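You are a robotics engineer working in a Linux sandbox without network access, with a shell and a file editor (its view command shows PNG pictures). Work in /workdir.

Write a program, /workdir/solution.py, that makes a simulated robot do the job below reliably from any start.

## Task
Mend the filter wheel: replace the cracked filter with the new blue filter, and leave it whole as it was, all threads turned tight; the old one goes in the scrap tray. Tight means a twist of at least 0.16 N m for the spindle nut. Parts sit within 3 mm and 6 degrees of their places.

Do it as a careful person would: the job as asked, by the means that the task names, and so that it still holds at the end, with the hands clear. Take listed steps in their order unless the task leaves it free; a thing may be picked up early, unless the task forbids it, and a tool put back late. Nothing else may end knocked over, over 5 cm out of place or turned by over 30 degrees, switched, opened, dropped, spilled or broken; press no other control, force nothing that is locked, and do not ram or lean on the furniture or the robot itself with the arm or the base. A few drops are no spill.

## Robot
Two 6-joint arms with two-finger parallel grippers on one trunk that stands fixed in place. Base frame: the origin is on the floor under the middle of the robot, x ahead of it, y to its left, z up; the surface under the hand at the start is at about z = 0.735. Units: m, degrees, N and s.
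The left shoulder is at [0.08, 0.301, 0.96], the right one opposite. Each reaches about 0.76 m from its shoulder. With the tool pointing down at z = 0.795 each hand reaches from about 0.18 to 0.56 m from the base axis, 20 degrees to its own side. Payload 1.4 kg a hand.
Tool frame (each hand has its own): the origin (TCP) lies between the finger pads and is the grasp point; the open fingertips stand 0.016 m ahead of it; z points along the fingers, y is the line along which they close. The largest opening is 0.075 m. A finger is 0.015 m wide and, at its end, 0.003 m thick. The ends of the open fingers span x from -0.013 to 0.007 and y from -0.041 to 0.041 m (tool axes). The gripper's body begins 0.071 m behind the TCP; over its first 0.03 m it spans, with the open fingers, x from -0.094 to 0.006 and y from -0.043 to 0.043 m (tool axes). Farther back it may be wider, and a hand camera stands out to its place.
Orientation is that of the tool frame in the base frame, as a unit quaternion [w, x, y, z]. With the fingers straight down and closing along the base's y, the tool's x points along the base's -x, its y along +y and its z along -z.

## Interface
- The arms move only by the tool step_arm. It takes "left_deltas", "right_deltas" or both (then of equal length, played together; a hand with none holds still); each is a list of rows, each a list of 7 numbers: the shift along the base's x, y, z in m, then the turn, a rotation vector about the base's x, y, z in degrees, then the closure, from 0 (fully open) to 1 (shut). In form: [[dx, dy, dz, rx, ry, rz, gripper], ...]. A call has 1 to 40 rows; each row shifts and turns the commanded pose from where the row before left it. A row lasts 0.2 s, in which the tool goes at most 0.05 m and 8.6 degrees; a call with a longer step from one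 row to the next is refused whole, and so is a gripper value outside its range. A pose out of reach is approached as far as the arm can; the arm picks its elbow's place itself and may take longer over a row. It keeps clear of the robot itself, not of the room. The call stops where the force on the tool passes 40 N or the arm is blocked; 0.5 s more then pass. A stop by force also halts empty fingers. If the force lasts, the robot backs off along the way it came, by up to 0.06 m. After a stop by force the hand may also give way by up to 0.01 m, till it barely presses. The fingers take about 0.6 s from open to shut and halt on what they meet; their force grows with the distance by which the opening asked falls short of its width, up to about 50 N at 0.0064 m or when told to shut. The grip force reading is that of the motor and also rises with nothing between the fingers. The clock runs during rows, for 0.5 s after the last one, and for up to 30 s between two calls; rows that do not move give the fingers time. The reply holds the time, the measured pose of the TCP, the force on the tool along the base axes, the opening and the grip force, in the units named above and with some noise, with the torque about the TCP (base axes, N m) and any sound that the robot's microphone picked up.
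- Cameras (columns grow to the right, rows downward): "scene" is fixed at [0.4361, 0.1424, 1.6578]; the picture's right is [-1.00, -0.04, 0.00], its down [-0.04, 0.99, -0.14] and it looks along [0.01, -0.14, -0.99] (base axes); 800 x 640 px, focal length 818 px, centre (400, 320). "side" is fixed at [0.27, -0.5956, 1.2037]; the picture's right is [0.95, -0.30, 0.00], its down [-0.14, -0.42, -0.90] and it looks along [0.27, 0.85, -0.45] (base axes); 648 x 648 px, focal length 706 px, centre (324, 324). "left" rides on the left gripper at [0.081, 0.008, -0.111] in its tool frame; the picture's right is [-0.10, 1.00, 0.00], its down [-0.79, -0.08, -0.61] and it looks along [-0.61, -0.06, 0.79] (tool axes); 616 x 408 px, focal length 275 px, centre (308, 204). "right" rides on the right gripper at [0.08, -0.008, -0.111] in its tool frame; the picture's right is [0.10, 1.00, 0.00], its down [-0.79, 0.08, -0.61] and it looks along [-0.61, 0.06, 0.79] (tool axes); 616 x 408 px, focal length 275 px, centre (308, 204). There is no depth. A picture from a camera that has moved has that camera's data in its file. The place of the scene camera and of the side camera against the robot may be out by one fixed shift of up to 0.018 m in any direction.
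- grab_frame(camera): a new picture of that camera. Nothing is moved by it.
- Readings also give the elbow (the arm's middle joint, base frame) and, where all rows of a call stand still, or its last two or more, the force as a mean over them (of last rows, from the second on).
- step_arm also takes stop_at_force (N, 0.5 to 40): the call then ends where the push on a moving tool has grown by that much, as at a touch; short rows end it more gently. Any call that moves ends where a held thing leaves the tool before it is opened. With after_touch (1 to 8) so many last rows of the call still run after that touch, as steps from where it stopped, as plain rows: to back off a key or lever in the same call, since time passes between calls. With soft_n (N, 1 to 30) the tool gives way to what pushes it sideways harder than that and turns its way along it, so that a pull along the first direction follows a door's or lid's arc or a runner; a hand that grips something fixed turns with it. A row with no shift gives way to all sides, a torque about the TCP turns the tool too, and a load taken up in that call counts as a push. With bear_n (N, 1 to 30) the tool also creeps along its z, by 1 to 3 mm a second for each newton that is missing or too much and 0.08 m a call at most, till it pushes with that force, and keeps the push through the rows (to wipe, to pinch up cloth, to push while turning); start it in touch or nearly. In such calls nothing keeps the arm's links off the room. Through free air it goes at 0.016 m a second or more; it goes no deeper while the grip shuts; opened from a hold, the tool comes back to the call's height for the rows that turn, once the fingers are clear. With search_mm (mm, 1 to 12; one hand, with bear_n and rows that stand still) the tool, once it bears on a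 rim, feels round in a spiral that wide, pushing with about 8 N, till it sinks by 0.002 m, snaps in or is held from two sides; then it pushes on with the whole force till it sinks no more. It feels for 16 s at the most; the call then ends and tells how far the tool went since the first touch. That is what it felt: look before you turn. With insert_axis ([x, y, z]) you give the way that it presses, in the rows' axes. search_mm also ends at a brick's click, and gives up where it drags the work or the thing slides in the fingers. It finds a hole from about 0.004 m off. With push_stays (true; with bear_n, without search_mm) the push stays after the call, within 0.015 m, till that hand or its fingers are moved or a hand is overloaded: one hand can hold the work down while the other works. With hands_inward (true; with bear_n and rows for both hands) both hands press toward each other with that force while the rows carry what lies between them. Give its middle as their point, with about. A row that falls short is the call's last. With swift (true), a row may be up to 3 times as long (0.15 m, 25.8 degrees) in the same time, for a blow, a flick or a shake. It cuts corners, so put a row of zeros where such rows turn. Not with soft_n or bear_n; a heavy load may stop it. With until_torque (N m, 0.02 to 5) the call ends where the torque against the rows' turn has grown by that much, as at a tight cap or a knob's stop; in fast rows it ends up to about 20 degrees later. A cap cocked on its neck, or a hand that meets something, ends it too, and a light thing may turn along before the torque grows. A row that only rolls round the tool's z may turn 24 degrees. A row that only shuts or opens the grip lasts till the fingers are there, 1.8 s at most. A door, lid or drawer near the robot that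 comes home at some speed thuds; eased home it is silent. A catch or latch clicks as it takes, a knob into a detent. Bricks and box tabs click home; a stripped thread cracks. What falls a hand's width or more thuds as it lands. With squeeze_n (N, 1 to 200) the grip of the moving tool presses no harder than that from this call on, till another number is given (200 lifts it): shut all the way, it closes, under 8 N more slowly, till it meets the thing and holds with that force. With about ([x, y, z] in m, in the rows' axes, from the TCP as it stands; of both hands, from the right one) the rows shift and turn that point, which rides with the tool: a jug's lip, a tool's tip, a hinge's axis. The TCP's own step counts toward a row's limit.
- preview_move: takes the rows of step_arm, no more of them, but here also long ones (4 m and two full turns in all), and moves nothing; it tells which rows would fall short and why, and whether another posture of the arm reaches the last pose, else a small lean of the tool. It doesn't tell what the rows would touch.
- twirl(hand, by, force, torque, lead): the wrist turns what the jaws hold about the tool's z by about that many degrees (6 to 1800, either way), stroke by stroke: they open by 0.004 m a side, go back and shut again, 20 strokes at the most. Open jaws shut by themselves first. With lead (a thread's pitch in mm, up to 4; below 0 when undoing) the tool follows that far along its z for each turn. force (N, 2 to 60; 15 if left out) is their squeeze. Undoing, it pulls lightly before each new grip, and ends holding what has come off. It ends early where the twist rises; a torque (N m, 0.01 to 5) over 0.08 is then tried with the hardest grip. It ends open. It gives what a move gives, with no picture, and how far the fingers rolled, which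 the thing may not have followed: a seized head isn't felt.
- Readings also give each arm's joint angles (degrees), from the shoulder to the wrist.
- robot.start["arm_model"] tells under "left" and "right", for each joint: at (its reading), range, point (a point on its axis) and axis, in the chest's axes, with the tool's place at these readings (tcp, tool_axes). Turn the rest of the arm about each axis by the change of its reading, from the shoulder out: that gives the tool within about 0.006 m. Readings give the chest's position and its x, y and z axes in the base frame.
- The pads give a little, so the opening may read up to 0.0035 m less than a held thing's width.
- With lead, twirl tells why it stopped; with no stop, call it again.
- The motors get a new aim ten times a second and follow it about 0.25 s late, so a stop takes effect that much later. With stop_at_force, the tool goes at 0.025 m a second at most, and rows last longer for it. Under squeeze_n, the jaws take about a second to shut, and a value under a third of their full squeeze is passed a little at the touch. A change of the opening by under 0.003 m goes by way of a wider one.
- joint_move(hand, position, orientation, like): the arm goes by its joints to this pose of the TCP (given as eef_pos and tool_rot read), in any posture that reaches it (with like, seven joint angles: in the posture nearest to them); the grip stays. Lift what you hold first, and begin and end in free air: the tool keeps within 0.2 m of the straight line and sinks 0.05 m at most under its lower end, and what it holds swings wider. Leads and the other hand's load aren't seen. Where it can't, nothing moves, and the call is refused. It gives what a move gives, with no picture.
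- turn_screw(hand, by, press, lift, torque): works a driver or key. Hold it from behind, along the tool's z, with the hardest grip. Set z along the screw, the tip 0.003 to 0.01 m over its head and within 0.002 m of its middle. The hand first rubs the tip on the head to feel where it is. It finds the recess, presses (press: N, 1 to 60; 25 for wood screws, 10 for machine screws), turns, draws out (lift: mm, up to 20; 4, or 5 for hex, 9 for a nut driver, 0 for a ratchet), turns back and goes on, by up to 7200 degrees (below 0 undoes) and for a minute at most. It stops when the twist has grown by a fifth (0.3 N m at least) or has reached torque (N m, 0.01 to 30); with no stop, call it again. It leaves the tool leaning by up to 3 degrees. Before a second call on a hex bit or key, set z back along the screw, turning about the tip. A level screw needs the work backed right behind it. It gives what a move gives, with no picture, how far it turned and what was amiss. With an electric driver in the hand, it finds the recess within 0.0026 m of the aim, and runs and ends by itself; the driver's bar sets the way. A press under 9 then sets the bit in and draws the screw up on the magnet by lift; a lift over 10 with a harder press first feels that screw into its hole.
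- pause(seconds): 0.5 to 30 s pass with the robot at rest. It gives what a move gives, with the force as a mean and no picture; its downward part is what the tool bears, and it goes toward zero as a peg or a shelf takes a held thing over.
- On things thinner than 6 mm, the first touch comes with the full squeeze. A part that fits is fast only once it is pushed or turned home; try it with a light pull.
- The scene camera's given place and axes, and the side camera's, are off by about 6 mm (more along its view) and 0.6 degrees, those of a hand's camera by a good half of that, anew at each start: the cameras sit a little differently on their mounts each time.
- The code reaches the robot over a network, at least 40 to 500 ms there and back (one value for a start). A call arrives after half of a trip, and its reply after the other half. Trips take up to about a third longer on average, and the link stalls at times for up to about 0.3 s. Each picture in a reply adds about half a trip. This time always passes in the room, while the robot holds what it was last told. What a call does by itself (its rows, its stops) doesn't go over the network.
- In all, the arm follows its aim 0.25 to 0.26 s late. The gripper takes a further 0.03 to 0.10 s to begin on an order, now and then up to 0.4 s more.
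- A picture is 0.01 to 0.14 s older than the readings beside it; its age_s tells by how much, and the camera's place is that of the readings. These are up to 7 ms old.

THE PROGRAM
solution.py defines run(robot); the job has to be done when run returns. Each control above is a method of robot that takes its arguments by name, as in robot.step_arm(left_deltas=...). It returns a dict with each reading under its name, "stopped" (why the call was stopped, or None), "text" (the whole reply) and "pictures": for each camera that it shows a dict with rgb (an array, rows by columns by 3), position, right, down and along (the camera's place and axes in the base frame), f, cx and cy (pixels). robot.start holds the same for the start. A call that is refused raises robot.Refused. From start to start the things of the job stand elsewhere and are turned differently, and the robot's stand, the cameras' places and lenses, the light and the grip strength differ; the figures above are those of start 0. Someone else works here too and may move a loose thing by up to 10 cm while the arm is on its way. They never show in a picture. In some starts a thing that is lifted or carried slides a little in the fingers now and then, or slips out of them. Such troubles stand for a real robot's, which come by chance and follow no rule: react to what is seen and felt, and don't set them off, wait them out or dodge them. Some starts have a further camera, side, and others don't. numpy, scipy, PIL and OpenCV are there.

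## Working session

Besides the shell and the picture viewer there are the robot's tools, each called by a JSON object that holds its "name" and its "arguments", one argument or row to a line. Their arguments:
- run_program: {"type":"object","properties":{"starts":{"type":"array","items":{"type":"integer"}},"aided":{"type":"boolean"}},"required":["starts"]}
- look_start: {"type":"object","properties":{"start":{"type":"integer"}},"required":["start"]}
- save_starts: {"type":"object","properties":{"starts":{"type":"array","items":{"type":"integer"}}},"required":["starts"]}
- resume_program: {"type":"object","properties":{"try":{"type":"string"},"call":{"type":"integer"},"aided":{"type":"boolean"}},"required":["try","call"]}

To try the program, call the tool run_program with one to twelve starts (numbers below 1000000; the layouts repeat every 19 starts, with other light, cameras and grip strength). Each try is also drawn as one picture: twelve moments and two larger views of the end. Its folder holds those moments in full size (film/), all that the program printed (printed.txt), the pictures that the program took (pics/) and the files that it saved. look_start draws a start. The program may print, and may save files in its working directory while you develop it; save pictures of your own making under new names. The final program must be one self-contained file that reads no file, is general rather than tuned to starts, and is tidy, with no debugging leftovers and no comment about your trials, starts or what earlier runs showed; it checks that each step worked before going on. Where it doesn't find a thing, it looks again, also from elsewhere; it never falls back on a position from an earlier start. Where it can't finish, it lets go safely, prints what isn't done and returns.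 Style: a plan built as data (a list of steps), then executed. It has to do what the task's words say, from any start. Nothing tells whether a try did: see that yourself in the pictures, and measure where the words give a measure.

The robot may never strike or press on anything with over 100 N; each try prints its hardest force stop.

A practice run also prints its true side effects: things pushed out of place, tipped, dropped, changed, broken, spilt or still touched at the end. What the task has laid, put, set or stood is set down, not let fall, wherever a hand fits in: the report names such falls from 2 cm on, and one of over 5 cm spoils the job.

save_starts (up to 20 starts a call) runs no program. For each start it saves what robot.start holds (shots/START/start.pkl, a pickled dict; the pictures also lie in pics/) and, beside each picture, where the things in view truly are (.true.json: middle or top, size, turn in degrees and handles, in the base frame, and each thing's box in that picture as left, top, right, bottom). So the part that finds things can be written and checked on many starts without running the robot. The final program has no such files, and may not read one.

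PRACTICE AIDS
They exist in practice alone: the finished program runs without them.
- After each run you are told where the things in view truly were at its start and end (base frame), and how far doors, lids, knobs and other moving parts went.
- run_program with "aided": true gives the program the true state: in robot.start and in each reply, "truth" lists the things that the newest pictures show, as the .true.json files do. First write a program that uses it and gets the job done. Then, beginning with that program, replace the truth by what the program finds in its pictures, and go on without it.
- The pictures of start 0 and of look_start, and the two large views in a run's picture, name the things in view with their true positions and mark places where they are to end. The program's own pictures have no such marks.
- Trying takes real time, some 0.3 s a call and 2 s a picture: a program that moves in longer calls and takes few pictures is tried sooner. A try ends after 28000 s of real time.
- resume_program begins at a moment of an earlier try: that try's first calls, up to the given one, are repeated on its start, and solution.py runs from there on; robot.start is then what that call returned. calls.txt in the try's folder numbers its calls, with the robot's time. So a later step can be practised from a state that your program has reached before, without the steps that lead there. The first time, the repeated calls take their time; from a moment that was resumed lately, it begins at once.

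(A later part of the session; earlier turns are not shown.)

```bash
cd /workdir; cat src/h_job.py
```

```text
# ---------------------------------------------------------------- handling

LEANS = (10, 13, 16, 19, 22, 25, 29, 33, 37, 41, 45, 48, 51)
STEEPEST_AT_SEAT = 25
YAWS = np.arange(-80, 81, 10)
HOVER = 0.055
LAY_BY, HANDOVER, TURNING_SPOT = (0.36, 0.36), (0.38, -0.02), (0.34, 0.28)
TURNING_LEANS = (-40, 50)
RAKING_GRIP, RAKING_LEAN, RAKING_REACH = 48, 68, 0.76
LOOKOUTS = [("left", (0.38, 0.08, 1.0), -35, 27), ("left", (0.33, 0.26, 1.0), -10, 24),
            ("left", (0.27, 0.32, 0.98), 10, 0), ("left", (0.29, 0.08, 0.98), -45, 0),
            ("left", (0.46, 0.2, 1.0), -15, 30), ("left", (0.36, 0.44, 1.0), 15, 22),
            ("right", (0.4, -0.2, 0.98), 15, 27), ("right", (0.3, -0.2, 0.98), 15, 5)]
NUDGES = MM * np.array([(0, 0), (0, 0), (1.3, 0), (-1.3, 0)])
SEATED = 2.9 * MM


def height_over(part, berth):
    return part.place[2, 3] - berth.place[2, 3]


def reluctance(part):
    """The cost of turning a part on its way; one that is not round had best keep its heading."""
    return 3 if part.period else 0.5


class Handler:
    """Finding, picking and placing with either arm."""

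    def __init__(self, robot):
        self.scene = Scene()
        self.arms = {side: Arm(robot, side) for side in ("left", "right")}
        self.cameras = [FixedCamera(robot, name) for name in ("scene", "side")
                        if name in robot.start["pictures"]]
        self.tried = []

    # ---- getting about

    def travel(self, arm, goal):
        """Up, across and down to a pose, no higher than it takes to pass over everything."""
        start, points = arm.place, hand_points(arm.opening)
        if arm.load:
            points = np.vstack([points, carry(arm.load.at.local, rim(arm.load.radius, 0, spacing=4)[0])])
        obstacles = self.scene.obstacles(arm.load) if not self.scene.module.lost else ()
        count = 2 + int(max(apart(start, goal) / 0.015, angle_between(start, goal) / 10))
        low = min(start[2, 3], goal[2, 3])
        for height in np.arange(low, low + 0.2, 0.01):
            ends = [arm.within_reach(raised(end, height - end[2, 3])) if height > end[2, 3] + 0.002 else end
                    for end in (start, goal)]
            if all(gaps(carry(tool, points), drums).min(initial=1) > 0.012
                   for tool in between(*ends, count) for drums in obstacles):
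                break
        if ends[0] is not start:
            arm.move(ends[0], 0.02)
            if arm.place[2, 3] < height - 0.008:
                raise Mishap(f"the {arm.side} hand does not get high enough to pass")
        arm.move(ends[1])
        if ends[1] is not goal:
            arm.move(goal, 0.015)

    def go_home(self, *arms):
        for arm in arms or self.arms.values():
            if norm(arm.place[:3, 3] - arm.home[:3, 3]) > 0.04:
                self.travel(arm, arm.home)

    def engage(self, side, study=True):
        """The arm of this side, ready for work, with the other one out of its way."""
        arm = self.arms[side]
        self.go_home(*(other for other in self.arms.values() if other is not arm))
        for yaw in (0, 25, -25):
            if arm.mount is None:
                arm.move(arm.home @ spun(yaw))
                arm.find_camera()
        if arm.mount is None:
            raise Mishap(f"the {side} camera does not show the fingers clearly")
        if study and not arm.aligned and not self.scene.module.lost:
            self.study_module(arm)
        return arm

    def vantages(self, arm, spot, height, asides):
        """Poses from which the hand's camera looks down on a spot: one for each side that allows it."""
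        points, drums = hand_points(FULL_OPENING), np.vstack(self.scene.obstacles())
        for aside in asides:
            yaw = heading(spot - ARM_FOOT[arm.side]) + aside
            for up, lean in product(height + np.arange(3) * 0.03, (*range(12, 46, 4), 6, 0)):
                lens = spot + turn(UP * yaw) @ ((0.03 - up) * np.tan(np.radians(lean + 21)), 0, up)
                tool = pose(tool_turn(yaw, lean), lens) @ shift(*-LENS)
                if (arm.slack(tool) > 8 and abs(yaw) < 90 and clear_of_trunk(tool)
                        and gaps(carry(tool, points), drums).min(initial=1) > 0.015):
                    yield tool
                    break

    def study_module(self, arm):
        """Look at the module from several sides, which calibrates the arm."""
        views = []
        for tool in self.vantages(arm, self.scene.module.place[:3, 3], 0.27, (0, 35, -35, 15, -15)):
            self.travel(arm, tool)
            view = self.scene.observe(arm)
            if view.sure:
                self.scene.map_table(view)
                views.append(view)
            if len(views) == 3:
                break
        if len(views) < 2:
            raise Mishap(f"the {arm.side} camera does not find the module")
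        return views

    def pictures(self):
        """Pictures of the table, from one place after another."""
        self.go_home()
        for camera in self.cameras:
            yield self.scene.observe(camera)
        for side, at, yaw, lean in LOOKOUTS:
            arm = self.engage(side)
            arm.jaws(FULL_OPENING)
            self.travel(arm, pose(tool_turn(yaw, lean), at))
            yield self.scene.observe(arm)

    def find(self, *things):
        """Look around until none of these things is lost."""
        for thing in things:
            if thing.fallen:
                self.rescue(thing)
        pictures = self.pictures()
        while missing := [thing for thing in things if thing.lost]:
            view = next(pictures, None)
            if view is None:
                missing[0].fallen = bool(missing[0].grip)
                raise Mishap(f"the {missing[0].name} is nowhere to be seen")
            if not self.scene.module.lost:
                self.scene.map_table(view)
                for thing in missing:
                    if thing.lost:
                        self.scene.locate(view, thing)

    def check(self, arm, thing):
        """Look at a thing from where the hand is, and bring its place up to date."""
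        for _ in range(2):
            if self.scene.locate(self.scene.observe(arm), thing):
                return
        thing.lost = True
        raise Mishap(f"the {thing.name} is not where it was")

    # ---- choosing

    def spots(self, part, wish):
        """Free places on the table that the left hand reaches with ease, the handiest first."""
        reach = norm(BENCH[:, :2] - ARM_FOOT["left"][:2], axis=1)
        spare = self.scene.room(part) - part.radius * MM
        cost = norm(BENCH[:, :2] - wish, axis=1) + 5 * np.maximum(0.05 - spare, 0)
        cost[(spare < 0.025) | (reach < 0.24) | (reach > 0.47) | (BENCH[:, 0] < 0.3)] = np.inf
        while np.isfinite(cost.min()):
            spot = BENCH[cost.argmin()]
            yield Berth(None, pose(part.place[:3, :3] if tilt_of(part.place) < 1 else None, spot))
            cost[norm(BENCH - spot, axis=1) < 0.04] = np.inf

    def choose(self, part, source, berth):
        """The cost and the (side, yaw, lean) of the best grip that takes a part from a place to a berth."""
        obstacles, best, least = self.scene.obstacles(part), None, np.inf
        ends = [(end.place, end.base is self.scene.module) for end in (source, berth)]
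        seated = any(on_module for _, on_module in ends)
        turning = reluctance(part) * (YAWS[:, None] != YAWS)
        for side, arm in self.arms.items():
            for lean in LEANS:
                basic = lean / 8 + (1.5 if side == "right" else 0)
                if basic > least or seated and (lean > STEEPEST_AT_SEAT or side == "right"):
                    break
                take, give = ([awkwardness(arm, grasp(part, place, yaw, lean), part, obstacles,
                                           HOVER + on_module * part.lead_in * MM) for yaw in YAWS]
                              for place, on_module in ends)
                take += np.array([self.tried.count((part, side, yaw, lean)) for yaw in YAWS])
                cost = basic + np.add.outer(take, give) + turning
                if cost.min() < least:
                    least, best = cost.min(), (side, YAWS[cost.min(1).argmin()], lean)
        return least, best

    def best_turn(self, arm, part, berths):
        """Of these berths the one that suits the hand, turned as little against the part as it can be."""
        obstacles, held, options = self.scene.obstacles(part), inv(part.at.local), []
        for berth in berths:
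            step = part.period if part.period and berth.keyed else 10
            change = heading(part.place[:3, 0]) - heading(berth.place[:3, 0])
            first = step * np.round(change / step) if part.period else change
            for more in np.arange(0, 360, step):
                option = Berth(berth.base, berth.local @ spun(first + more))
                cost = awkwardness(arm, option.place @ held, part, obstacles, 0.03)
                options.append((cost + reluctance(part) * (more > 0), option))
        cost, best = min(options, key=lambda pair: pair[0], default=(np.inf, None))
        if cost > TOLERABLE * (10 if best and best.base is None else 1):
            raise Mishap(f"the {part.name} cannot be put there as it is held")
        return best

    # ---- picking

    def close_in(self, arm, part, yaw, lean):
        """Bring the open fingers round a part, steering by the hand's camera."""
        arm.jaws(part.grip.opening * MM)
        self.travel(arm, arm.within_reach(raised(grasp(part, part.place, yaw, lean), HOVER)))
        for height, leeway in ((0.03, 0.025), (0.018, 0.009), (0.007, 0.006), (0, 0.005)):
            expected = part.place
            self.check(arm, part)
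            if apart(part.place, expected) > leeway:
                raise Mishap(f"the {part.name} has moved")
            arm.move(raised(grasp(part, part.place, yaw, lean), height), 0.008 if height > 0.01 else 0.004)
        for leeway in (1.3, 1.7, 2.2, 2.8, 3.5):
            self.check(arm, part)
            goal = grasp(part, part.place, yaw, lean)
            error = norm(goal[:3, 3] - arm.place[:3, 3]) / MM
            if error < leeway:
                return
            if error > 8:
                break
            arm.move(between(arm.place, goal, 3)[1], 0.004)
        raise Mishap(f"the fingers do not get round the {part.name}")

    def shut_on(self, arm, part, squeeze=None):
        arm.jaws(0, squeeze_n=squeeze or part.grip.squeeze)
        if abs(arm.opening / MM - part.grip.width) > 3:
            arm.jaws(part.grip.opening * MM)
            raise Mishap(f"the fingers did not close on the {part.name}")

    def take_hold(self, arm, part):
        """Note how the part sits in the shut fingers."""
        view = self.scene.observe(arm)
        fit = track(view, part.shape, part.place, JUST_GRIPPED, self.scene.screens(part), yaw=yaw_of(arm.place))
        part.put_at(fit.place if fit.share > 0.4 else part.place, arm)
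        arm.load = part

    def pick(self, part, side, yaw, lean):
        arm = self.engage(side)
        guided = part.lead_in * MM if part.base is self.scene.module else 0
        self.tried.append((part, side, yaw, lean))
        self.close_in(arm, part, yaw, lean)
        self.shut_on(arm, part)
        self.take_hold(arm, part)
        arm.follow([arm.place] + between(arm.place, raised(arm.place, guided + 0.02), 5 + int(guided / 0.004)))
        return arm

    def mind_grip(self, arm, part, view, may_have_slid=True):
        """Bring a held part's place in the fingers up to date; tells whether the picture shows it."""
        def merit(trial):
            moved = norm(trial.place[:3, 3] - part.place[:3, 3]) / SLID[3]
            return trial.share - 0.015 * (moved ** 2 + (angle_between(trial.place, part.place) / SLID[1]) ** 2)

        screens, yaw = self.scene.screens(part), yaw_of(arm.place)
        fit = track(view, part.shape, part.place, STEADY, screens, (3, 2, 2), yaw=yaw)
        if fit.share < 0.75 and may_have_slid:
            starts = [arm.place @ pose(turn((0, pitch, 0))) @ part.at.local for pitch in (0, -6, 6, -12, 12)]
            spins = range(-15, 16, 3) if part.period else (0,)
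            slid = max((track(view, part.shape, part.place, SLID, screens, (4, 3, 2, 2), place, yaw)
                        for start in starts for place in comb(view, part.shape, start, 8 * MM, spins, screens)[:1]),
                       key=merit, default=fit)
            fit = slid if merit(slid) > fit.share + 0.12 else fit
        if fit.share > 0.45:
            part.put_at(fit.place, arm)
        return fit.share > 0.45

    # ---- placing

    def over(self, part, berth, height):
        """The tool pose that has the held part this high over a berth."""
        return raised(berth.place, height) @ inv(part.at.local)

    def let_go(self, arm, part, berth):
        arm.load = None
        arm.jaws(part.grip.opening * MM)
        part.put_at(berth.place, berth.base)
        arm.move(raised(arm.place, 0.035), 0.007)

    def set_down(self, arm, part, berths):
        """Stand the held part on the table or in the tray."""
        berth = self.best_turn(arm, part, berths)
        self.travel(arm, self.over(part, berth, 0.045))
        self.mind_grip(arm, part, self.scene.observe(arm))
        if berth.base is self.scene.tray:
            expected = berth.place
            self.check(arm, berth.base)
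            if apart(berth.place, expected) > 0.02:
                raise Mishap("the scrap tray has moved")
            berth = Berth(berth.base, inv(berth.base.place) @ pose(expected[:3, :3], berth.place[:3, 3]))
        arm.move(self.over(part, berth, 0.028), 0.008)
        for _ in range(5):
            before = height_over(part, berth)
            if arm.feel(-0.02 - before, 2.3 * MM, 4.5 * MM if 4 * MM < before < 0.024 else 2.2 * MM):
                raise Mishap(f"the {part.name} met nothing to stand on")
            if height_over(part, berth) < 2 * MM or height_over(part, berth) > before - 1.5 * MM and before < 0.024:
                break
        if height_over(part, berth) > 0.012:
            self.scene.bare &= norm(BENCH - berth.place[:3, 3], axis=1) > 0.03
            raise Mishap(f"something is in the way under the {part.name}")
        self.let_go(arm, part, berth)

    def line_up(self, arm, part, berth, level, nudge):
        """Steer the held part by the hand's camera to a level over its seat."""
        aside, misses = pose(at=turn(UP * yaw_of(arm.place)) @ (*nudge, 0)), 0
        for _ in range(7):
            view = self.scene.observe(arm)
            if not (self.mind_grip(arm, part, view) and view.sure):
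                misses += 1
                if misses > 2:
                    raise Mishap(f"the {part.name} or its seat does not show as it should")
            goal = aside @ self.over(part, berth, level)
            above = arm.place[2, 3] - goal[2, 3]
            if apart(goal, arm.place) < 0.6 * MM and above < 2.5 * MM:
< truncated lines 307-344 >
...elf.choose(part, spot, berth)[0] for berth in berths), spot, grip

    def bring(self, part, berths):
        """Take a part to one of these berths: by the first route that is clear, else by the least tight."""
        if not berths:
            raise Mishap(f"there is no room for the {part.name}")
        if isinstance(part.base, Arm):
            return self.transfer(part, berths, None)
        for _ in range(4):
            least, stop, grip = TOLERABLE, None, None
            for route in self.routes(part, berths):
                least, stop, grip = min((least, stop, grip), route, key=lambda option: option[0])
                if least < CLASH:
                    break
            if stop is None:
                self.rake(part)
                continue
            self.transfer(part, [stop], grip)
            if any(stop is berth for berth in berths):
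                return
        raise Mishap(f"no grip takes the {part.name} to its place")

    # ---- parts out of reach

    def sweeps(self, arm, cover, part):
        """Ways to sweep a part nearer with the cover held on edge: the hand's path, and where the part ends."""
        edge = carry(cover.at.local, rim(cover.radius, 4, spacing=4)[0])
        points, obstacles = np.vstack([hand_points(arm.opening), edge]), self.scene.obstacles(part)
        out = unit((part.place[:3, 3] - ARM_FOOT[arm.side]) * (1, 1, 0))
        for roll in (90, -90):
            hand = pose(tool_turn(heading(out), RAKING_LEAN)) @ spun(roll)
            way = unit((hand @ cover.at.local)[:3, 2] * (1, 1, 0))
            along, aside = unit(out - way * (out @ way)), unit(way - out * (out @ way))
            blade = min(carry(hand, edge), key=lambda point: point[2])
            beside = part.place[:3, 3] - blade - way * part.radius * MM - 0.022 * aside + 4 * MM * UP
            starts = [pose(at=beside - along * short * MM) @ hand for short in range(25)]
            for start, length in product([tool for tool in starts if arm.slack(tool) > 5][:1], (0.07, 0.095, 0.12)):
                path = between(start, pose(at=0.03 * aside) @ start, 8)
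                path = [start] + path + between(path[-1], pose(at=length * way) @ path[-1], 24)
                if all(gaps(carry(tool, points), drums).min(initial=1) > least
                       for tool in path[::4] for drums, least in zip(obstacles, (0.008, -0.002))):
                    yield path, Berth(None, pose(at=length * way) @ part.place)

    def rake(self, part):
        """Draw a part that no grip reaches towards the left arm, with the wheel cover."""
        cover, arm = self.scene.things["wheel cover"], self.arms["left"]
        if part is cover or part.base or cover.base or apart(part.place, pose(at=ARM_FOOT["left"])) > RAKING_REACH:
            raise Mishap(f"the {part.name} is out of reach")
        self.find(cover)
        obstacles, rest = self.scene.obstacles(cover), cover.at
        yaw = min(YAWS, key=lambda yaw: awkwardness(arm, grasp(cover, rest.place, yaw, RAKING_GRIP), cover,
                                                    obstacles, HOVER))
        self.pick(cover, "left", yaw, RAKING_GRIP)
        path, end = min(self.sweeps(arm, cover, part), default=(None, None),
                        key=lambda sweep: self.choose(part, sweep[1], sweep[1])[0])
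        if path is None:
            raise Mishap(f"there is no room to rake the {part.name} in")
        self.travel(arm, raised(path[0], 0.03))
        arm.move(raised(path[0], 0.014), 0.004)
        if arm.feel(-0.03, limit=3 * MM):
            raise Mishap("the wheel cover met no table")
        arm.follow([raised(path[0], -4 * MM)] + path + path[-2:-7:-1])
        part.put_at(end.place)
        self.set_down(arm, cover, [rest])
        part.lost = True
        self.find(part)

    # ---- fallen parts

    def suspects(self, part):
        """Spots, with a span, where a fallen part may be: new marks on the table, the module, the tray."""
        scene = self.scene
        for index, view in enumerate(self.pictures(), 1):
            if scene.locate_seated(view, part) if part.at else False:
                return
            yield from ((spot, 0.02) for spot in likely_spots(view, part, 8) if scene.is_new(spot, part))
            if index == len(self.cameras):
                quarters = carry(scene.module.place, [(0.043 * x, 0.043 * y, 0.04) for x, y in CORNERS])
                yield from ((spot, 0.05) for spot in (*quarters, scene.tray.place[:3, 3]))

    def examine(self, part, spot, span=0.01):
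        """Look for a fallen part about a spot, closely and from two sides; tells whether it is there."""
        for side, arm in self.arms.items():
            tools, views = list(islice(self.vantages(arm, spot, 0.16, (30, -30, 0, 55, -55)), 2)), []
            for tool in tools if len(tools) == 2 else ():
                self.engage(side).jaws(FULL_OPENING)
                self.travel(arm, tool)
                views.append(self.scene.observe(arm))
            if views:
                return self.scene.identify(views, part, spot, span)
        return False

    def track_down(self, part):
        part.rest_in(part.postures[0])
        visited = []
        for spot, span in self.suspects(part):
            if all(norm(spot - old) > 0.02 for old in visited) and self.examine(part, spot, span):
                break
            visited.append(spot)
        if part.lost:
            raise Mishap(f"the fallen {part.name} is nowhere to be seen")

    def turning_place(self, part):
        """A berth and a yaw at which the left hand can lean both ways; where the part rests, if that will do."""
        arm, obstacles = self.arms["left"], self.scene.obstacles(part)
        options = [(part.at, yaw) for yaw in YAWS if part.place[2, 3] < TABLE + 0.008 and part.base is None]
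        options += [(Berth(None, pose(turn(UP * yaw), spot.place[:3, 3]), keyed=True), yaw)
                    for spot in islice(self.spots(part, TURNING_SPOT), 12) for yaw in YAWS]
        costs = [8 * (berth is not part.at) + sum(
            awkwardness(arm, grasp(part, berth.place, yaw, lean), part, obstacles, HOVER) for lean in TURNING_LEANS)
            for berth, yaw in options]
        if min(costs, default=np.inf) > CLASH:
            raise Mishap(f"there is no room to turn the {part.name} over")
        return options[np.argmin(costs)]

    def tip_over(self, part, yaw, posture):
        """Give a tumbled part a quarter turn, gripped with the hand leaning one way, and set down leaning the other."""
        if not part.lying:
            part.put_at(pose(turn(UP * yaw), part.place[:3, 3]))
        berth = Berth(None, levelled(part.place, TABLE), keyed=True)
        top_away = abs(wrap(heading(part.place[:3, 0]) - yaw)) < 90
        arm = self.pick(part, "left", yaw, min(TURNING_LEANS) if top_away else max(TURNING_LEANS))
        part.put_at(part.place @ part.posture.rest @ inv(posture.rest), arm)
        part.rest_in(posture)
        self.set_down(arm, part, [berth])

    def rescue(self, part):
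        """Find a fallen part and stand it upright on the table, unless it has dropped onto its seat."""
        for _ in range(7):
            if part.lost:
                self.track_down(part)
            if part.base is self.scene.module or part.upright and part.place[2, 3] < TABLE + 0.008:
                part.fallen = False
                return
            if part.upright:
                self.bring(part, list(islice(self.spots(part, LAY_BY), 3)))
                continue
            berth, yaw = self.turning_place(part)
            if berth is part.at:
                self.tip_over(part, yaw, part.postures[part.postures.index(part.posture) - 1])
            else:
                self.bring(part, [berth])
            self.examine(part, part.place[:3, 3])
        raise Mishap(f"the {part.name} does not come to stand upright")


# ---------------------------------------------------------------- the job

STROKES = ((120, 16), (90, 25), (60, 51))      # degrees, and the steepest lean for them
NUT_SQUEEZE = 35
SNUG_TWIST, TIGHT_TWIST, AMPLE_TWIST = 0.14, 0.25, 0.31      # N m as read, with the wrist's friction
ATTEMPTS = 8


class Job(Handler):

    def survey(self, *things):
        scene = self.scene
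        self.find(scene.module)
        strength = [[] for _ in SLOTS]
        for view in self.study_module(self.engage("left", study=False)) if scene.slot is None else ():
            glasses = np.c_[SLOTS, np.full(len(SLOTS), 55)] * MM
            covered = hidden(glasses, carry(inv(scene.module.place), view.eye), [drum(29, 60, 108)])
            for slot in np.flatnonzero(~covered):
                strength[slot].append(glass_colour(view, carry(scene.module.place, glasses[slot])))
        if scene.slot is None:
            strength = [max((value for value in seen if value is not None), default=1) for seen in strength]
            if min(strength) > 0.25:
                raise Mishap("no filter looks cracked")
            scene.assume_whole(int(np.argmin(strength)))
        self.find(*things)

    def stance(self, arm, nut):
        """The middle yaw, the lean and the length of the strokes that the hand can make."""
        for stroke, steepest in STROKES:
            yaw = np.clip(heading(nut.place[:3, 3] - ARM_FOOT[arm.side]), stroke / 2 - 76, 76 - stroke / 2)
            for lean in LEANS[:LEANS.index(steepest) + 1]:
                if all(arm.slack(raised(grasp(nut, nut.place, yaw + aside, lean), height)) > 8
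                       for aside in (-stroke / 2, 0, stroke / 2) for height in (0, 0.03)):
                    return yaw, lean, stroke
        raise Mishap("the nut is out of reach")

    def strokes(self, arm, nut, way):
        """Grip the nut anew for one stroke after another, and yield the stroke's angle;
        `way` is +1 to undo, -1 to do up."""
        yaw, lean, stroke = self.stance(arm, nut)
        yaw -= way * stroke / 2
        self.close_in(arm, nut, yaw, lean)
        for _ in range(int(1.7 * 360 * THREAD / PITCH / stroke)):
            self.shut_on(arm, nut, NUT_SQUEEZE)
            yield way * stroke
            arm.jaws(nut.grip.opening * MM)
            arm.circle(nut.place, yaw - yaw_of(arm.place))
            for _ in range(3):
                self.check(arm, nut)
                goal = grasp(nut, nut.place, yaw, lean)
                error = norm(goal[:3, 3] - arm.place[:3, 3])
                arm.move(goal, 0.004)
                if error < 2 * MM:
                    break

    def unscrew(self, nut):
        self.find(nut)
        if nut.base is not self.scene.module:
            return
        arm = self.engage("left")
        for stroke in self.strokes(arm, nut, 1):
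            arm.circle(nut.place, stroke, PITCH)
            if height_over(nut, self.scene.seat_of(nut)) > -2 * MM:
                foot, start = nut.place, arm.place
                if arm.feel(0.010, limit=3 * MM):
                    nut.put_at(raised(foot, arm.place[2, 3] - start[2, 3]), arm)
                    arm.load = nut
                    return arm.move(raised(arm.place, 0.02), 0.005)
        raise Mishap("the nut does not come off")

    def set_aside(self, part):
        self.find(part)
        if part.base is not None:
            self.bring(part, list(islice(self.spots(part, LAY_BY), 3)))

    def scrap(self, part):
        tray = self.scene.tray
        self.find(tray, part)
        if part.base is not tray:
            self.bring(part, [Berth(tray, shift(z=0.004))])
        if part.base is not tray:
            raise Mishap(f"the {part.name} is not in the tray")

    def fit(self, part):
        self.find(part)
        seat = self.scene.seat_of(part)
        if part.base is not seat.base or height_over(part, seat) > SEATED:
            self.bring(part, [seat])
        if height_over(part, seat) > SEATED:
            raise Mishap(f"the {part.name} stands proud of its seat")

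    def wring(self, arm, nut):
        """Turn the nut on in small steps with the hardest grip; tells whether it got tight."""
        arm.jaws(0, squeeze_n=60)
        twists, held = [], 0
        while held < AMPLE_TWIST and len(twists) < 16:
            arm.circle(nut.place, -2.5)
            twists.append(arm.twist)
            held = max(held, sum(twists[-3:]) / 3)
        return held > TIGHT_TWIST

    def tighten(self, nut):
        self.fit(nut)
        arm, snug = self.engage("left"), False
        for stroke in self.strokes(arm, nut, -1):
            low = height_over(nut, self.scene.seat_of(nut)) < 1.3 * MM - THREAD
            if not (snug and low):
                arm.follow([arm.place, raised(arm.place, -1 * MM)])
                arm.circle(nut.place, stroke, PITCH, 4 if low else 7.5, until_torque=SNUG_TWIST)
                snug = bool(arm.stopped) or arm.twist > SNUG_TWIST
            elif snug := self.wring(arm, nut):
                arm.jaws(nut.grip.opening * MM)
                return arm.move(raised(arm.place, 0.04), 0.008)
        raise Mishap("the nut does not get tight")

    def withdraw(self):
        self.go_home()

    def recover(self):
        """After a mishap: hands up, and whatever they hold onto the table."""
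        for arm in self.arms.values():
            if arm.place[2, 3] < TABLE + 0.15:
                if not arm.load:
                    arm.jaws(max(arm.opening + 0.008, 0.034))
                arm.move(raised(arm.place, min(0.07, TABLE + 0.16 - arm.place[2, 3])), 0.005)
            if arm.load:
                self.bring(arm.load, list(islice(self.spots(arm.load, HANDOVER), 4)))

    def perform(self, action, *names):
        """Carry out one step of the plan, with further attempts; tells whether it worked."""
        self.tried.clear()
        for attempt in range(ATTEMPTS):
            try:
                if attempt:
                    self.recover()
                action(self, *(self.scene.things[name] for name in names))
                return True
            except Mishap as mishap:
                print(f"{describe(action, *names)}: {mishap}")
        return False


PLAN = [
    (Job.survey, "scrap tray", "new filter"),
    (Job.unscrew, "spindle nut"),
    (Job.set_aside, "spindle nut"),
    (Job.set_aside, "belt pulley"),
    (Job.set_aside, "wheel cover"),
    (Job.set_aside, "baffle ring"),
    (Job.scrap, "cracked filter"),
    (Job.fit, "new filter"),
    (Job.fit, "baffle ring"),
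    (Job.fit, "wheel cover"),
    (Job.fit, "belt pulley"),
    (Job.fit, "spindle nut"),
    (Job.tighten, "spindle nut"),
    (Job.withdraw,),
]


def describe(action, *names):
    return f"{action.__name__.replace('_', ' ')} {', '.join(names)}".strip()


def run(robot):
    job = Job(robot)
    for index, step in enumerate(PLAN):
        if not job.perform(*step):
            job.perform(Job.recover)
            job.perform(Job.withdraw)
            print("Not done:", "; ".join(describe(*left) for left in PLAN[index:]))
            return
    print("Done.")
```

```bash
cd /workdir; sed -n 300,350p src/h_job.py; cat src/dev.py; cat build.sh; cat x_lay.py; cat st.sh
```

```text
            if not (self.mind_grip(arm, part, view) and view.sure):
                misses += 1
                if misses > 2:
                    raise Mishap(f"the {part.name} or its seat does not show as it should")
            goal = aside @ self.over(part, berth, level)
            above = arm.place[2, 3] - goal[2, 3]
            if apart(goal, arm.place) < 0.6 * MM and above < 2.5 * MM:
                return
            arm.move(raised(goal, above / 3 if above > 6 * MM else 0), 0.005)

    def sink(self, arm, part, berth):
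        """Lower the held part as far as it goes; tells whether that is its seat."""
        for _ in range(5):
            arm.feel(-0.005 - height_over(part, berth), stride=2.3 * MM)
            if height_over(part, berth) < 1.8 * MM or not arm.jiggle(levelled(part.place, TABLE)):
                break
        shows = self.mind_grip(arm, part, self.scene.observe(arm), may_have_slid=False)
        return shows and height_over(part, berth) < SEATED

    def insert(self, arm, part, berths):
        """Lower the held part into or onto its seat in the module."""
        berth, level = self.best_turn(arm, part, berths), (part.lead_in + 3.5) * MM
        self.travel(arm, self.over(part, berth, level + 0.025))
        for nudge in NUDGES:
            self.line_up(arm, part, berth, level, nudge)
            if self.sink(arm, part, berth):
                return self.let_go(arm, part, berth)
            arm.move(raised(arm.place, level + 0.015 - height_over(part, berth)), 0.004)
        raise Mishap(f"the {part.name} does not go onto its seat")

    def transfer(self, part, berths, choice):
        arm = part.base if isinstance(part.base, Arm) else self.pick(part, *choice)
        (self.insert if berths[0].base is self.scene.module else self.set_down)(arm, part, berths)
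        self.check(arm, part)

    def routes(self, part, berths):
        """Ways to these berths as (cost, first berth, grip): with one grip, then by way of a spot
        where the part is set down and gripped anew."""
        for berth in berths:
            cost, grip = self.choose(part, part.at, berth)
            yield cost, berth, grip
        for spot in islice(self.spots(part, HANDOVER), 5):
            cost, grip = self.choose(part, part.at, spot)
            if cost < TOLERABLE:
                yield cost + 20 + min(self.choose(part, spot, berth)[0] for berth in berths), spot, grip

    def bring(self, part, berths):
        """Take a part to one of these berths: by the first route that is clear, else by the least tight."""
        if not berths:
            raise Mishap(f"there is no room for the {part.name}")
        if isinstance(part.base, Arm):


# ================================================================ development harness
import pickle, time, sys, os
np.set_printoptions(precision=2,suppress=True,linewidth=220)
LOG=open('log.txt','w'); SHOTS=[]; DEV=dict(n=0,truth=[],job=None,clock=0)
def log(*a): print(*a,file=LOG,flush=True)
class Count:
    def __init__(s,robot): s._r=robot;s.start=robot.start;s.Refused=robot.Refused
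    def __getattr__(s,k):
        if k.startswith('_'): raise AttributeError(k)
        f=getattr(s._r,k)
        def g(**kw):
            DEV['n']+=1;r=f(**kw);DEV['reply']=r;DEV['clock']=r.get('clock',DEV['clock'])
            if k=='grab_frame': DEV['truth']=r.get('truth',[])
            return r
        return g
def _rel(p):
    m=DEV['job'].scene.module
    return (p[:3,3]-(m.place[:3,3] if m.at else 0))*1e3
_send=Arm.send
def send(s,rows,**k):
    before=s.place
    try: _send(s,rows,**k)
    finally:
        r=DEV['reply'];who=sys._getframe(1)
        while who.f_code.co_name in('follow','move','send','circle'): who=who.f_back
        extra=''.join(' | '+l for l in r['text'].split('\n') if l and not l.startswith(('left_','right_','chest','clock','left joint','right joint')))
        log(f"{DEV['n']:4d} t{DEV['clock']:.0f} {s.side[0]} {who.f_code.co_name} n{len(rows)} cmd{np.sum(rows,0)[:3]*1e3} got{(s.place-before)[:3,3]*1e3} at{_rel(s.place)} y{yaw_of(s.place):.0f} l{180-tilt_of(s.place):.0f} F{np.array(r[s.side+'_wrist_force'])} Mz{s.twist:.2f} w{s.opening*1e3:.1f}"+(f" STOP {s.stopped}" if s.stopped else '')+extra[:200])
Arm.send=send
_track=track;FITS=[]
def track(view,shape,guess,spread,others=(),*a,**k):
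    f=_track(view,shape,guess,spread,others,*a,**k)
    view.fits=getattr(view,'fits',[])+[(shape,f,others,view.camera)]
    who=sys._getframe(1).f_code.co_name
    if who=='<genexpr>' or who=='find_near' or who=='<listcomp>': view.fits.pop()
    elif who!='search': log(f"       fit {who} share{f.share:.2f} n{f.count} d{(f.place-guess)[:3,3]*1e3} turn{turn_of(f.place[:3,:3]@guess[:3,:3].T)}")
    return f
_search=search
def search(view,thing,*a,**k):
    n=len(getattr(view,'fits',[]));f=_search(view,thing,*a,**k);tried=getattr(view,'fits',[])[n:]
    if f: log(f"       {thing.name} share{f.share:.2f} n{f.count} tries{len(tried)}"+(f" d{(f.place-thing.place)[:3,3]*1e3} turn{turn_of(f.place[:3,:3]@thing.place[:3,:3].T)}" if thing.at else f" at{f.place[:3,3]}"))
    else: log(f"       {thing.name} NOT FOUND {[round(float(t[1].share),2) for t in tried][:8]}")
    if tried: view.fits=view.fits[:n]+[tried[-1] if f else max(tried,key=lambda t:t[1].share)]
    return f
_near=find_near
def find_near(view,shape,place,spread,others):
    f=_near(view,shape,place,spread,others)
    if f: view.fits=view.fits+[(shape,f,others,view.camera)];log(f"       near share{f.share:.2f} n{f.count} d{(f.place-place)[:3,3]*1e3} turn{turn_of(f.place[:3,:3]@place[:3,:3].T)}")
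    else: log('       near NONE')
    return f
_observe=Scene.observe
def flush():
    v=DEV.pop('view',None)
    if v is None: return
    marks=[];c=v.camera
    for shape,f,others,cam in getattr(v,'fits',[]):
        v.camera=cam;marks.append(v.project(carry(f.place,shape.outline(v,f.place,others)[0])).astype(np.float32))
    v.camera=c
    SHOTS.append(dict(v.meta,rgb=cv2.imencode('.png',v.rgb)[1].tobytes(),camera=c,given=v.given,fingers=cv2.imencode('.png',v.fingers)[1].tobytes(),f=v.focal,centre=v.centre,marks=marks,sure=v.sure))
def observe(s,camera):
    flush();who=sys._getframe(1)
    if who.f_code.co_name in('check',): who=who.f_back
    name=getattr(camera,'side',None) or camera.name
    log(f"{DEV['n']+1:4d} look#{len(SHOTS)} {name} {who.f_code.co_name}")
    v=_observe(s,camera);DEV['view']=v
    v.meta=dict(tag=f"{name[0]}:{who.f_code.co_name}",call=DEV['n'],truth=DEV['truth'],step=DEV.get('step'),slot=s.slot,tool=getattr(camera,'place',None),opening=getattr(camera,'opening',0),
        places={k:(t.place,getattr(t.base,'name',None) or getattr(t.base,'side',None),t.lost) for k,t in s.things.items() if t.at})
    load=getattr(camera,'load',None);M=[t for t in DEV['truth'] if t['name']=='filter module']
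    if load and M:
        c=carry(load.place,(0,0,load.height*MM/2))-s.module.place[:3,3]
        T=[t for t in DEV['truth'] if load.name.split()[-1] in t['name'] and t['name']!='filter module']
        R=turn(UP*wrap(heading(s.module.place[:3,0])-M[0]['yaw'],180))
        E=[(c-R@(np.array(t['centre'])-(*M[0]['centre'][:2],TABLE)),t) for t in T]
        if E: e,t=min(E,key=lambda e:norm(e[0]));log(f"       belief-truth {t['name']} {e*1e3} tilt{t['tilt']}/{tilt_of(load.place):.1f}")
    return v
Scene.observe=observe
_choose=Handler.choose
def choose(s,part,source,berth):
    t=time.time();c=_choose(s,part,source,berth);log(f"       choose {part.name} {source.place[:2,3]}->{berth.place[:2,3]}: {c} {time.time()-t:.1f}s");return c
Handler.choose=choose
class Saver(pickle.Pickler):
    def persistent_id(s,o):
        if isinstance(o,Count): return ('robot',)
        if isinstance(o,type) and o.__name__ in('Job','Scene','Arm','FixedCamera','Calibration','Thing','Berth','Grip','Shape','Posture','Tumbled'): return ('cls',o.__name__)
        if callable(o) and getattr(o,'__name__','')=='<lambda>': return ('none',)
def save_state(job,index):
    with open(f'state_{index}.pkl','wb') as f: Saver(f).dump((job,DEV['n']))
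def load_state(path,robot):
    class L(pickle.Unpickler):
        def persistent_load(s,p): return robot if p[0]=='robot' else globals()[p[1]] if p[0]=='cls' else None
    job,DEV['n']=L(open(path,'rb')).load()
    for k,new in make_things().items():
        old=job.scene.things[k];i=old.postures.index(old.posture) if hasattr(old,'postures') else 0;old.__dict__.update({a:b for a,b in new.__dict__.items() if a not in('at','lost','fallen')});old.rest_in(old.postures[i])
    job.tried=[]
    if job.scene.slot is not None: job.scene.module.body=open_module(job.scene.slot)
    return job
_print=print
def print(*a,**k):
    _print(*a,**k)
    if 'file' not in k: log('PRINT',*a)
ATTEMPTS=5
def run(robot):
    robot=Count(robot);t0=time.time()
    job=DEV['job']=load_state(f'/workdir/runs/{RESUME[0]}/state_{RESUME[1]}.pkl',robot) if RESUME else Job(robot)
    try:
        for index,step in list(enumerate(PLAN))[RESUME[1] if RESUME else 0:UNTIL]:
            DEV['step']=index;save_state(job,index);log(f"STEP {index} {describe(*step)} call {DEV['n']} real {time.time()-t0:.0f}s")
            if not job.perform(*step):
                job.perform(Job.recover);job.perform(Job.withdraw);print('Not done from',describe(*step));return
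        save_state(job,UNTIL or len(PLAN));log(f"STEP end call {DEV['n']}")
        if 'extra' in globals(): extra(job)
        print(f"Done t={DEV['clock']:.0f} calls={DEV['n']} pics={len(SHOTS)}")
    finally:
        flush();pickle.dump(SHOTS,open('shots.pkl','wb'))
_identify=Scene.identify
def identify(s,views,part,spot,span):
    t=time.time();n=len(getattr(views[-1],'fits',[]));DEV['quiet']=True;ok=_identify(s,views,part,spot,span);DEV['quiet']=False
    v=views[-1];v.fits=getattr(v,'fits',[])[:n]+([(part.shape,Fit(part.place,1,1,None),(),v.camera)] if ok else [])
    log(f"       identify {part.name} at{spot*1e3} span{span}: {ok and part.postures.index(part.posture)} {ok and (part.place[:3,3]-spot)*1e3} heading{ok and heading(part.place[:3,0]):.0f} {time.time()-t:.1f}s")
    return ok
Scene.identify=identify
# sh build.sh final | sh build.sh [RESUME python expr] [UNTIL] [extra file]
cat src/[a-z]_*.py > solution.py
if [ "$1" != final ]; then cat src/dev.py >> solution.py; echo "RESUME=${1:-None};UNTIL=${2:-None}" >> solution.py; [ -n "$3" ] && cat $3 >> solution.py; fi
python3 -m py_compile solution.py
def lay(job,part):
    """dev: upright -> lying -> inverted, by the reverse quarter turn; pictures at each stage"""
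    sc=job.scene
    for target in (1,2):
        if target>=len(part.postures): break
        for attempt in range(3):
          try:
            if part.upright:
                job.find(part)
                up=part.postures[0];part.rest_in(part.postures[-1 if len(part.postures)>2 else 0])
                if len(part.postures)==2: part.rest_in(Posture(up.shape,up.rest,0,10.5))
                berth,yaw=job.turning_place(part);part.rest_in(up)
                if berth is not part.at: job.bring(part,[berth])
                part.rest_in(Posture(up.shape,up.rest,0,float(np.round(-part.postures[1].rest[0,3]/MM,1))))
                part.put_at(pose(turn(UP*yaw),part.place[:3,3]));berth=Berth(None,levelled(part.place,TABLE),keyed=True)
                try: arm=job.pick(part,'left',yaw,50)
                finally: part.rest_in(up)
            else:
                yaw=heading(part.place[:3,0]);berth=Berth(None,levelled(part.place,TABLE),keyed=True)
                arm=job.pick(part,'left',yaw,50)
            break
          except Mishap as m: print('retry',m);job.recover()
        else: raise Mishap('lay')
        P=part.postures[target];part.put_at(part.place@part.posture.rest@inv(P.rest),arm);part.rest_in(P)
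        job.set_down(arm,part,[berth]);part.fallen=True
        keep=part.at;log('LAID',part.name,target)
        part.lost=True;ok=job.examine(part,keep.place[:3,3])
        print('laid',part.name,target,'seen',ok and part.postures.index(part.posture),ok and (part.place-keep.place)[:3,3]*1e3,ok and round(angle_between(part.place,keep.place)),truth_of(part,keep))
        if not ok or part.posture is not P or part.lying and angle_between(part.place,keep.place)>45: part.at=keep;part.lost=False;part.rest_in(P)
def truth_of(part,keep):
    T=[t for t in DEV['truth'] if part.name.split()[-1] in t['name'] and 'module' not in t['name']]
    t=min(T,key=lambda t:norm(np.array(t['centre'][:2])-keep.place[:2,3]),default=None)
    return t and (t['centre'],t['tilt'])
def extra(job):
    far=norm(job.scene.things['new filter'].place[:2,3]-ARM_FOOT['left'][:2])>.71 and job.scene.things['new filter'].place[1,3]>0
    if far:
        for index,step in list(enumerate(PLAN))[UNTIL:]:
            DEV['step']=index;save_state(job,index);log(f"STEP {index} {describe(*step)} call {DEV['n']}")
            if not job.perform(*step): return print('Not done from',describe(*step))
        return
    for name in NAMES:
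        part=job.scene.things[name];log('STEP lay',name,'call',DEV['n'])
        try:
            lay(job,part)
            print('rescued',name,job.perform(Job.rescue,name),truth_of(part,part.at))
        except Mishap as m: print('lay failed',name,m);job.recover()
NAMES=['spindle nut','baffle ring','belt pulley','new filter']
# st.sh run step [grep] [width] : compact log of one step
L=$(ls -d runs/$1* | head -1)/log.txt
awk -v s="$2" '/^STEP/{on=($2==s)} on' $L | grep -E "${3:-.}" | sed -E 's/ +/ /g; s/\[ /[/g; s/ \]/]/g; s/np.int64//; s/([0-9]\.[0-9])[0-9]([] ])/\1\2/g;s/Mz(-?[0-9]\.[0-9]) /Mz\1 /' | cut -c1-${4:-125}
```

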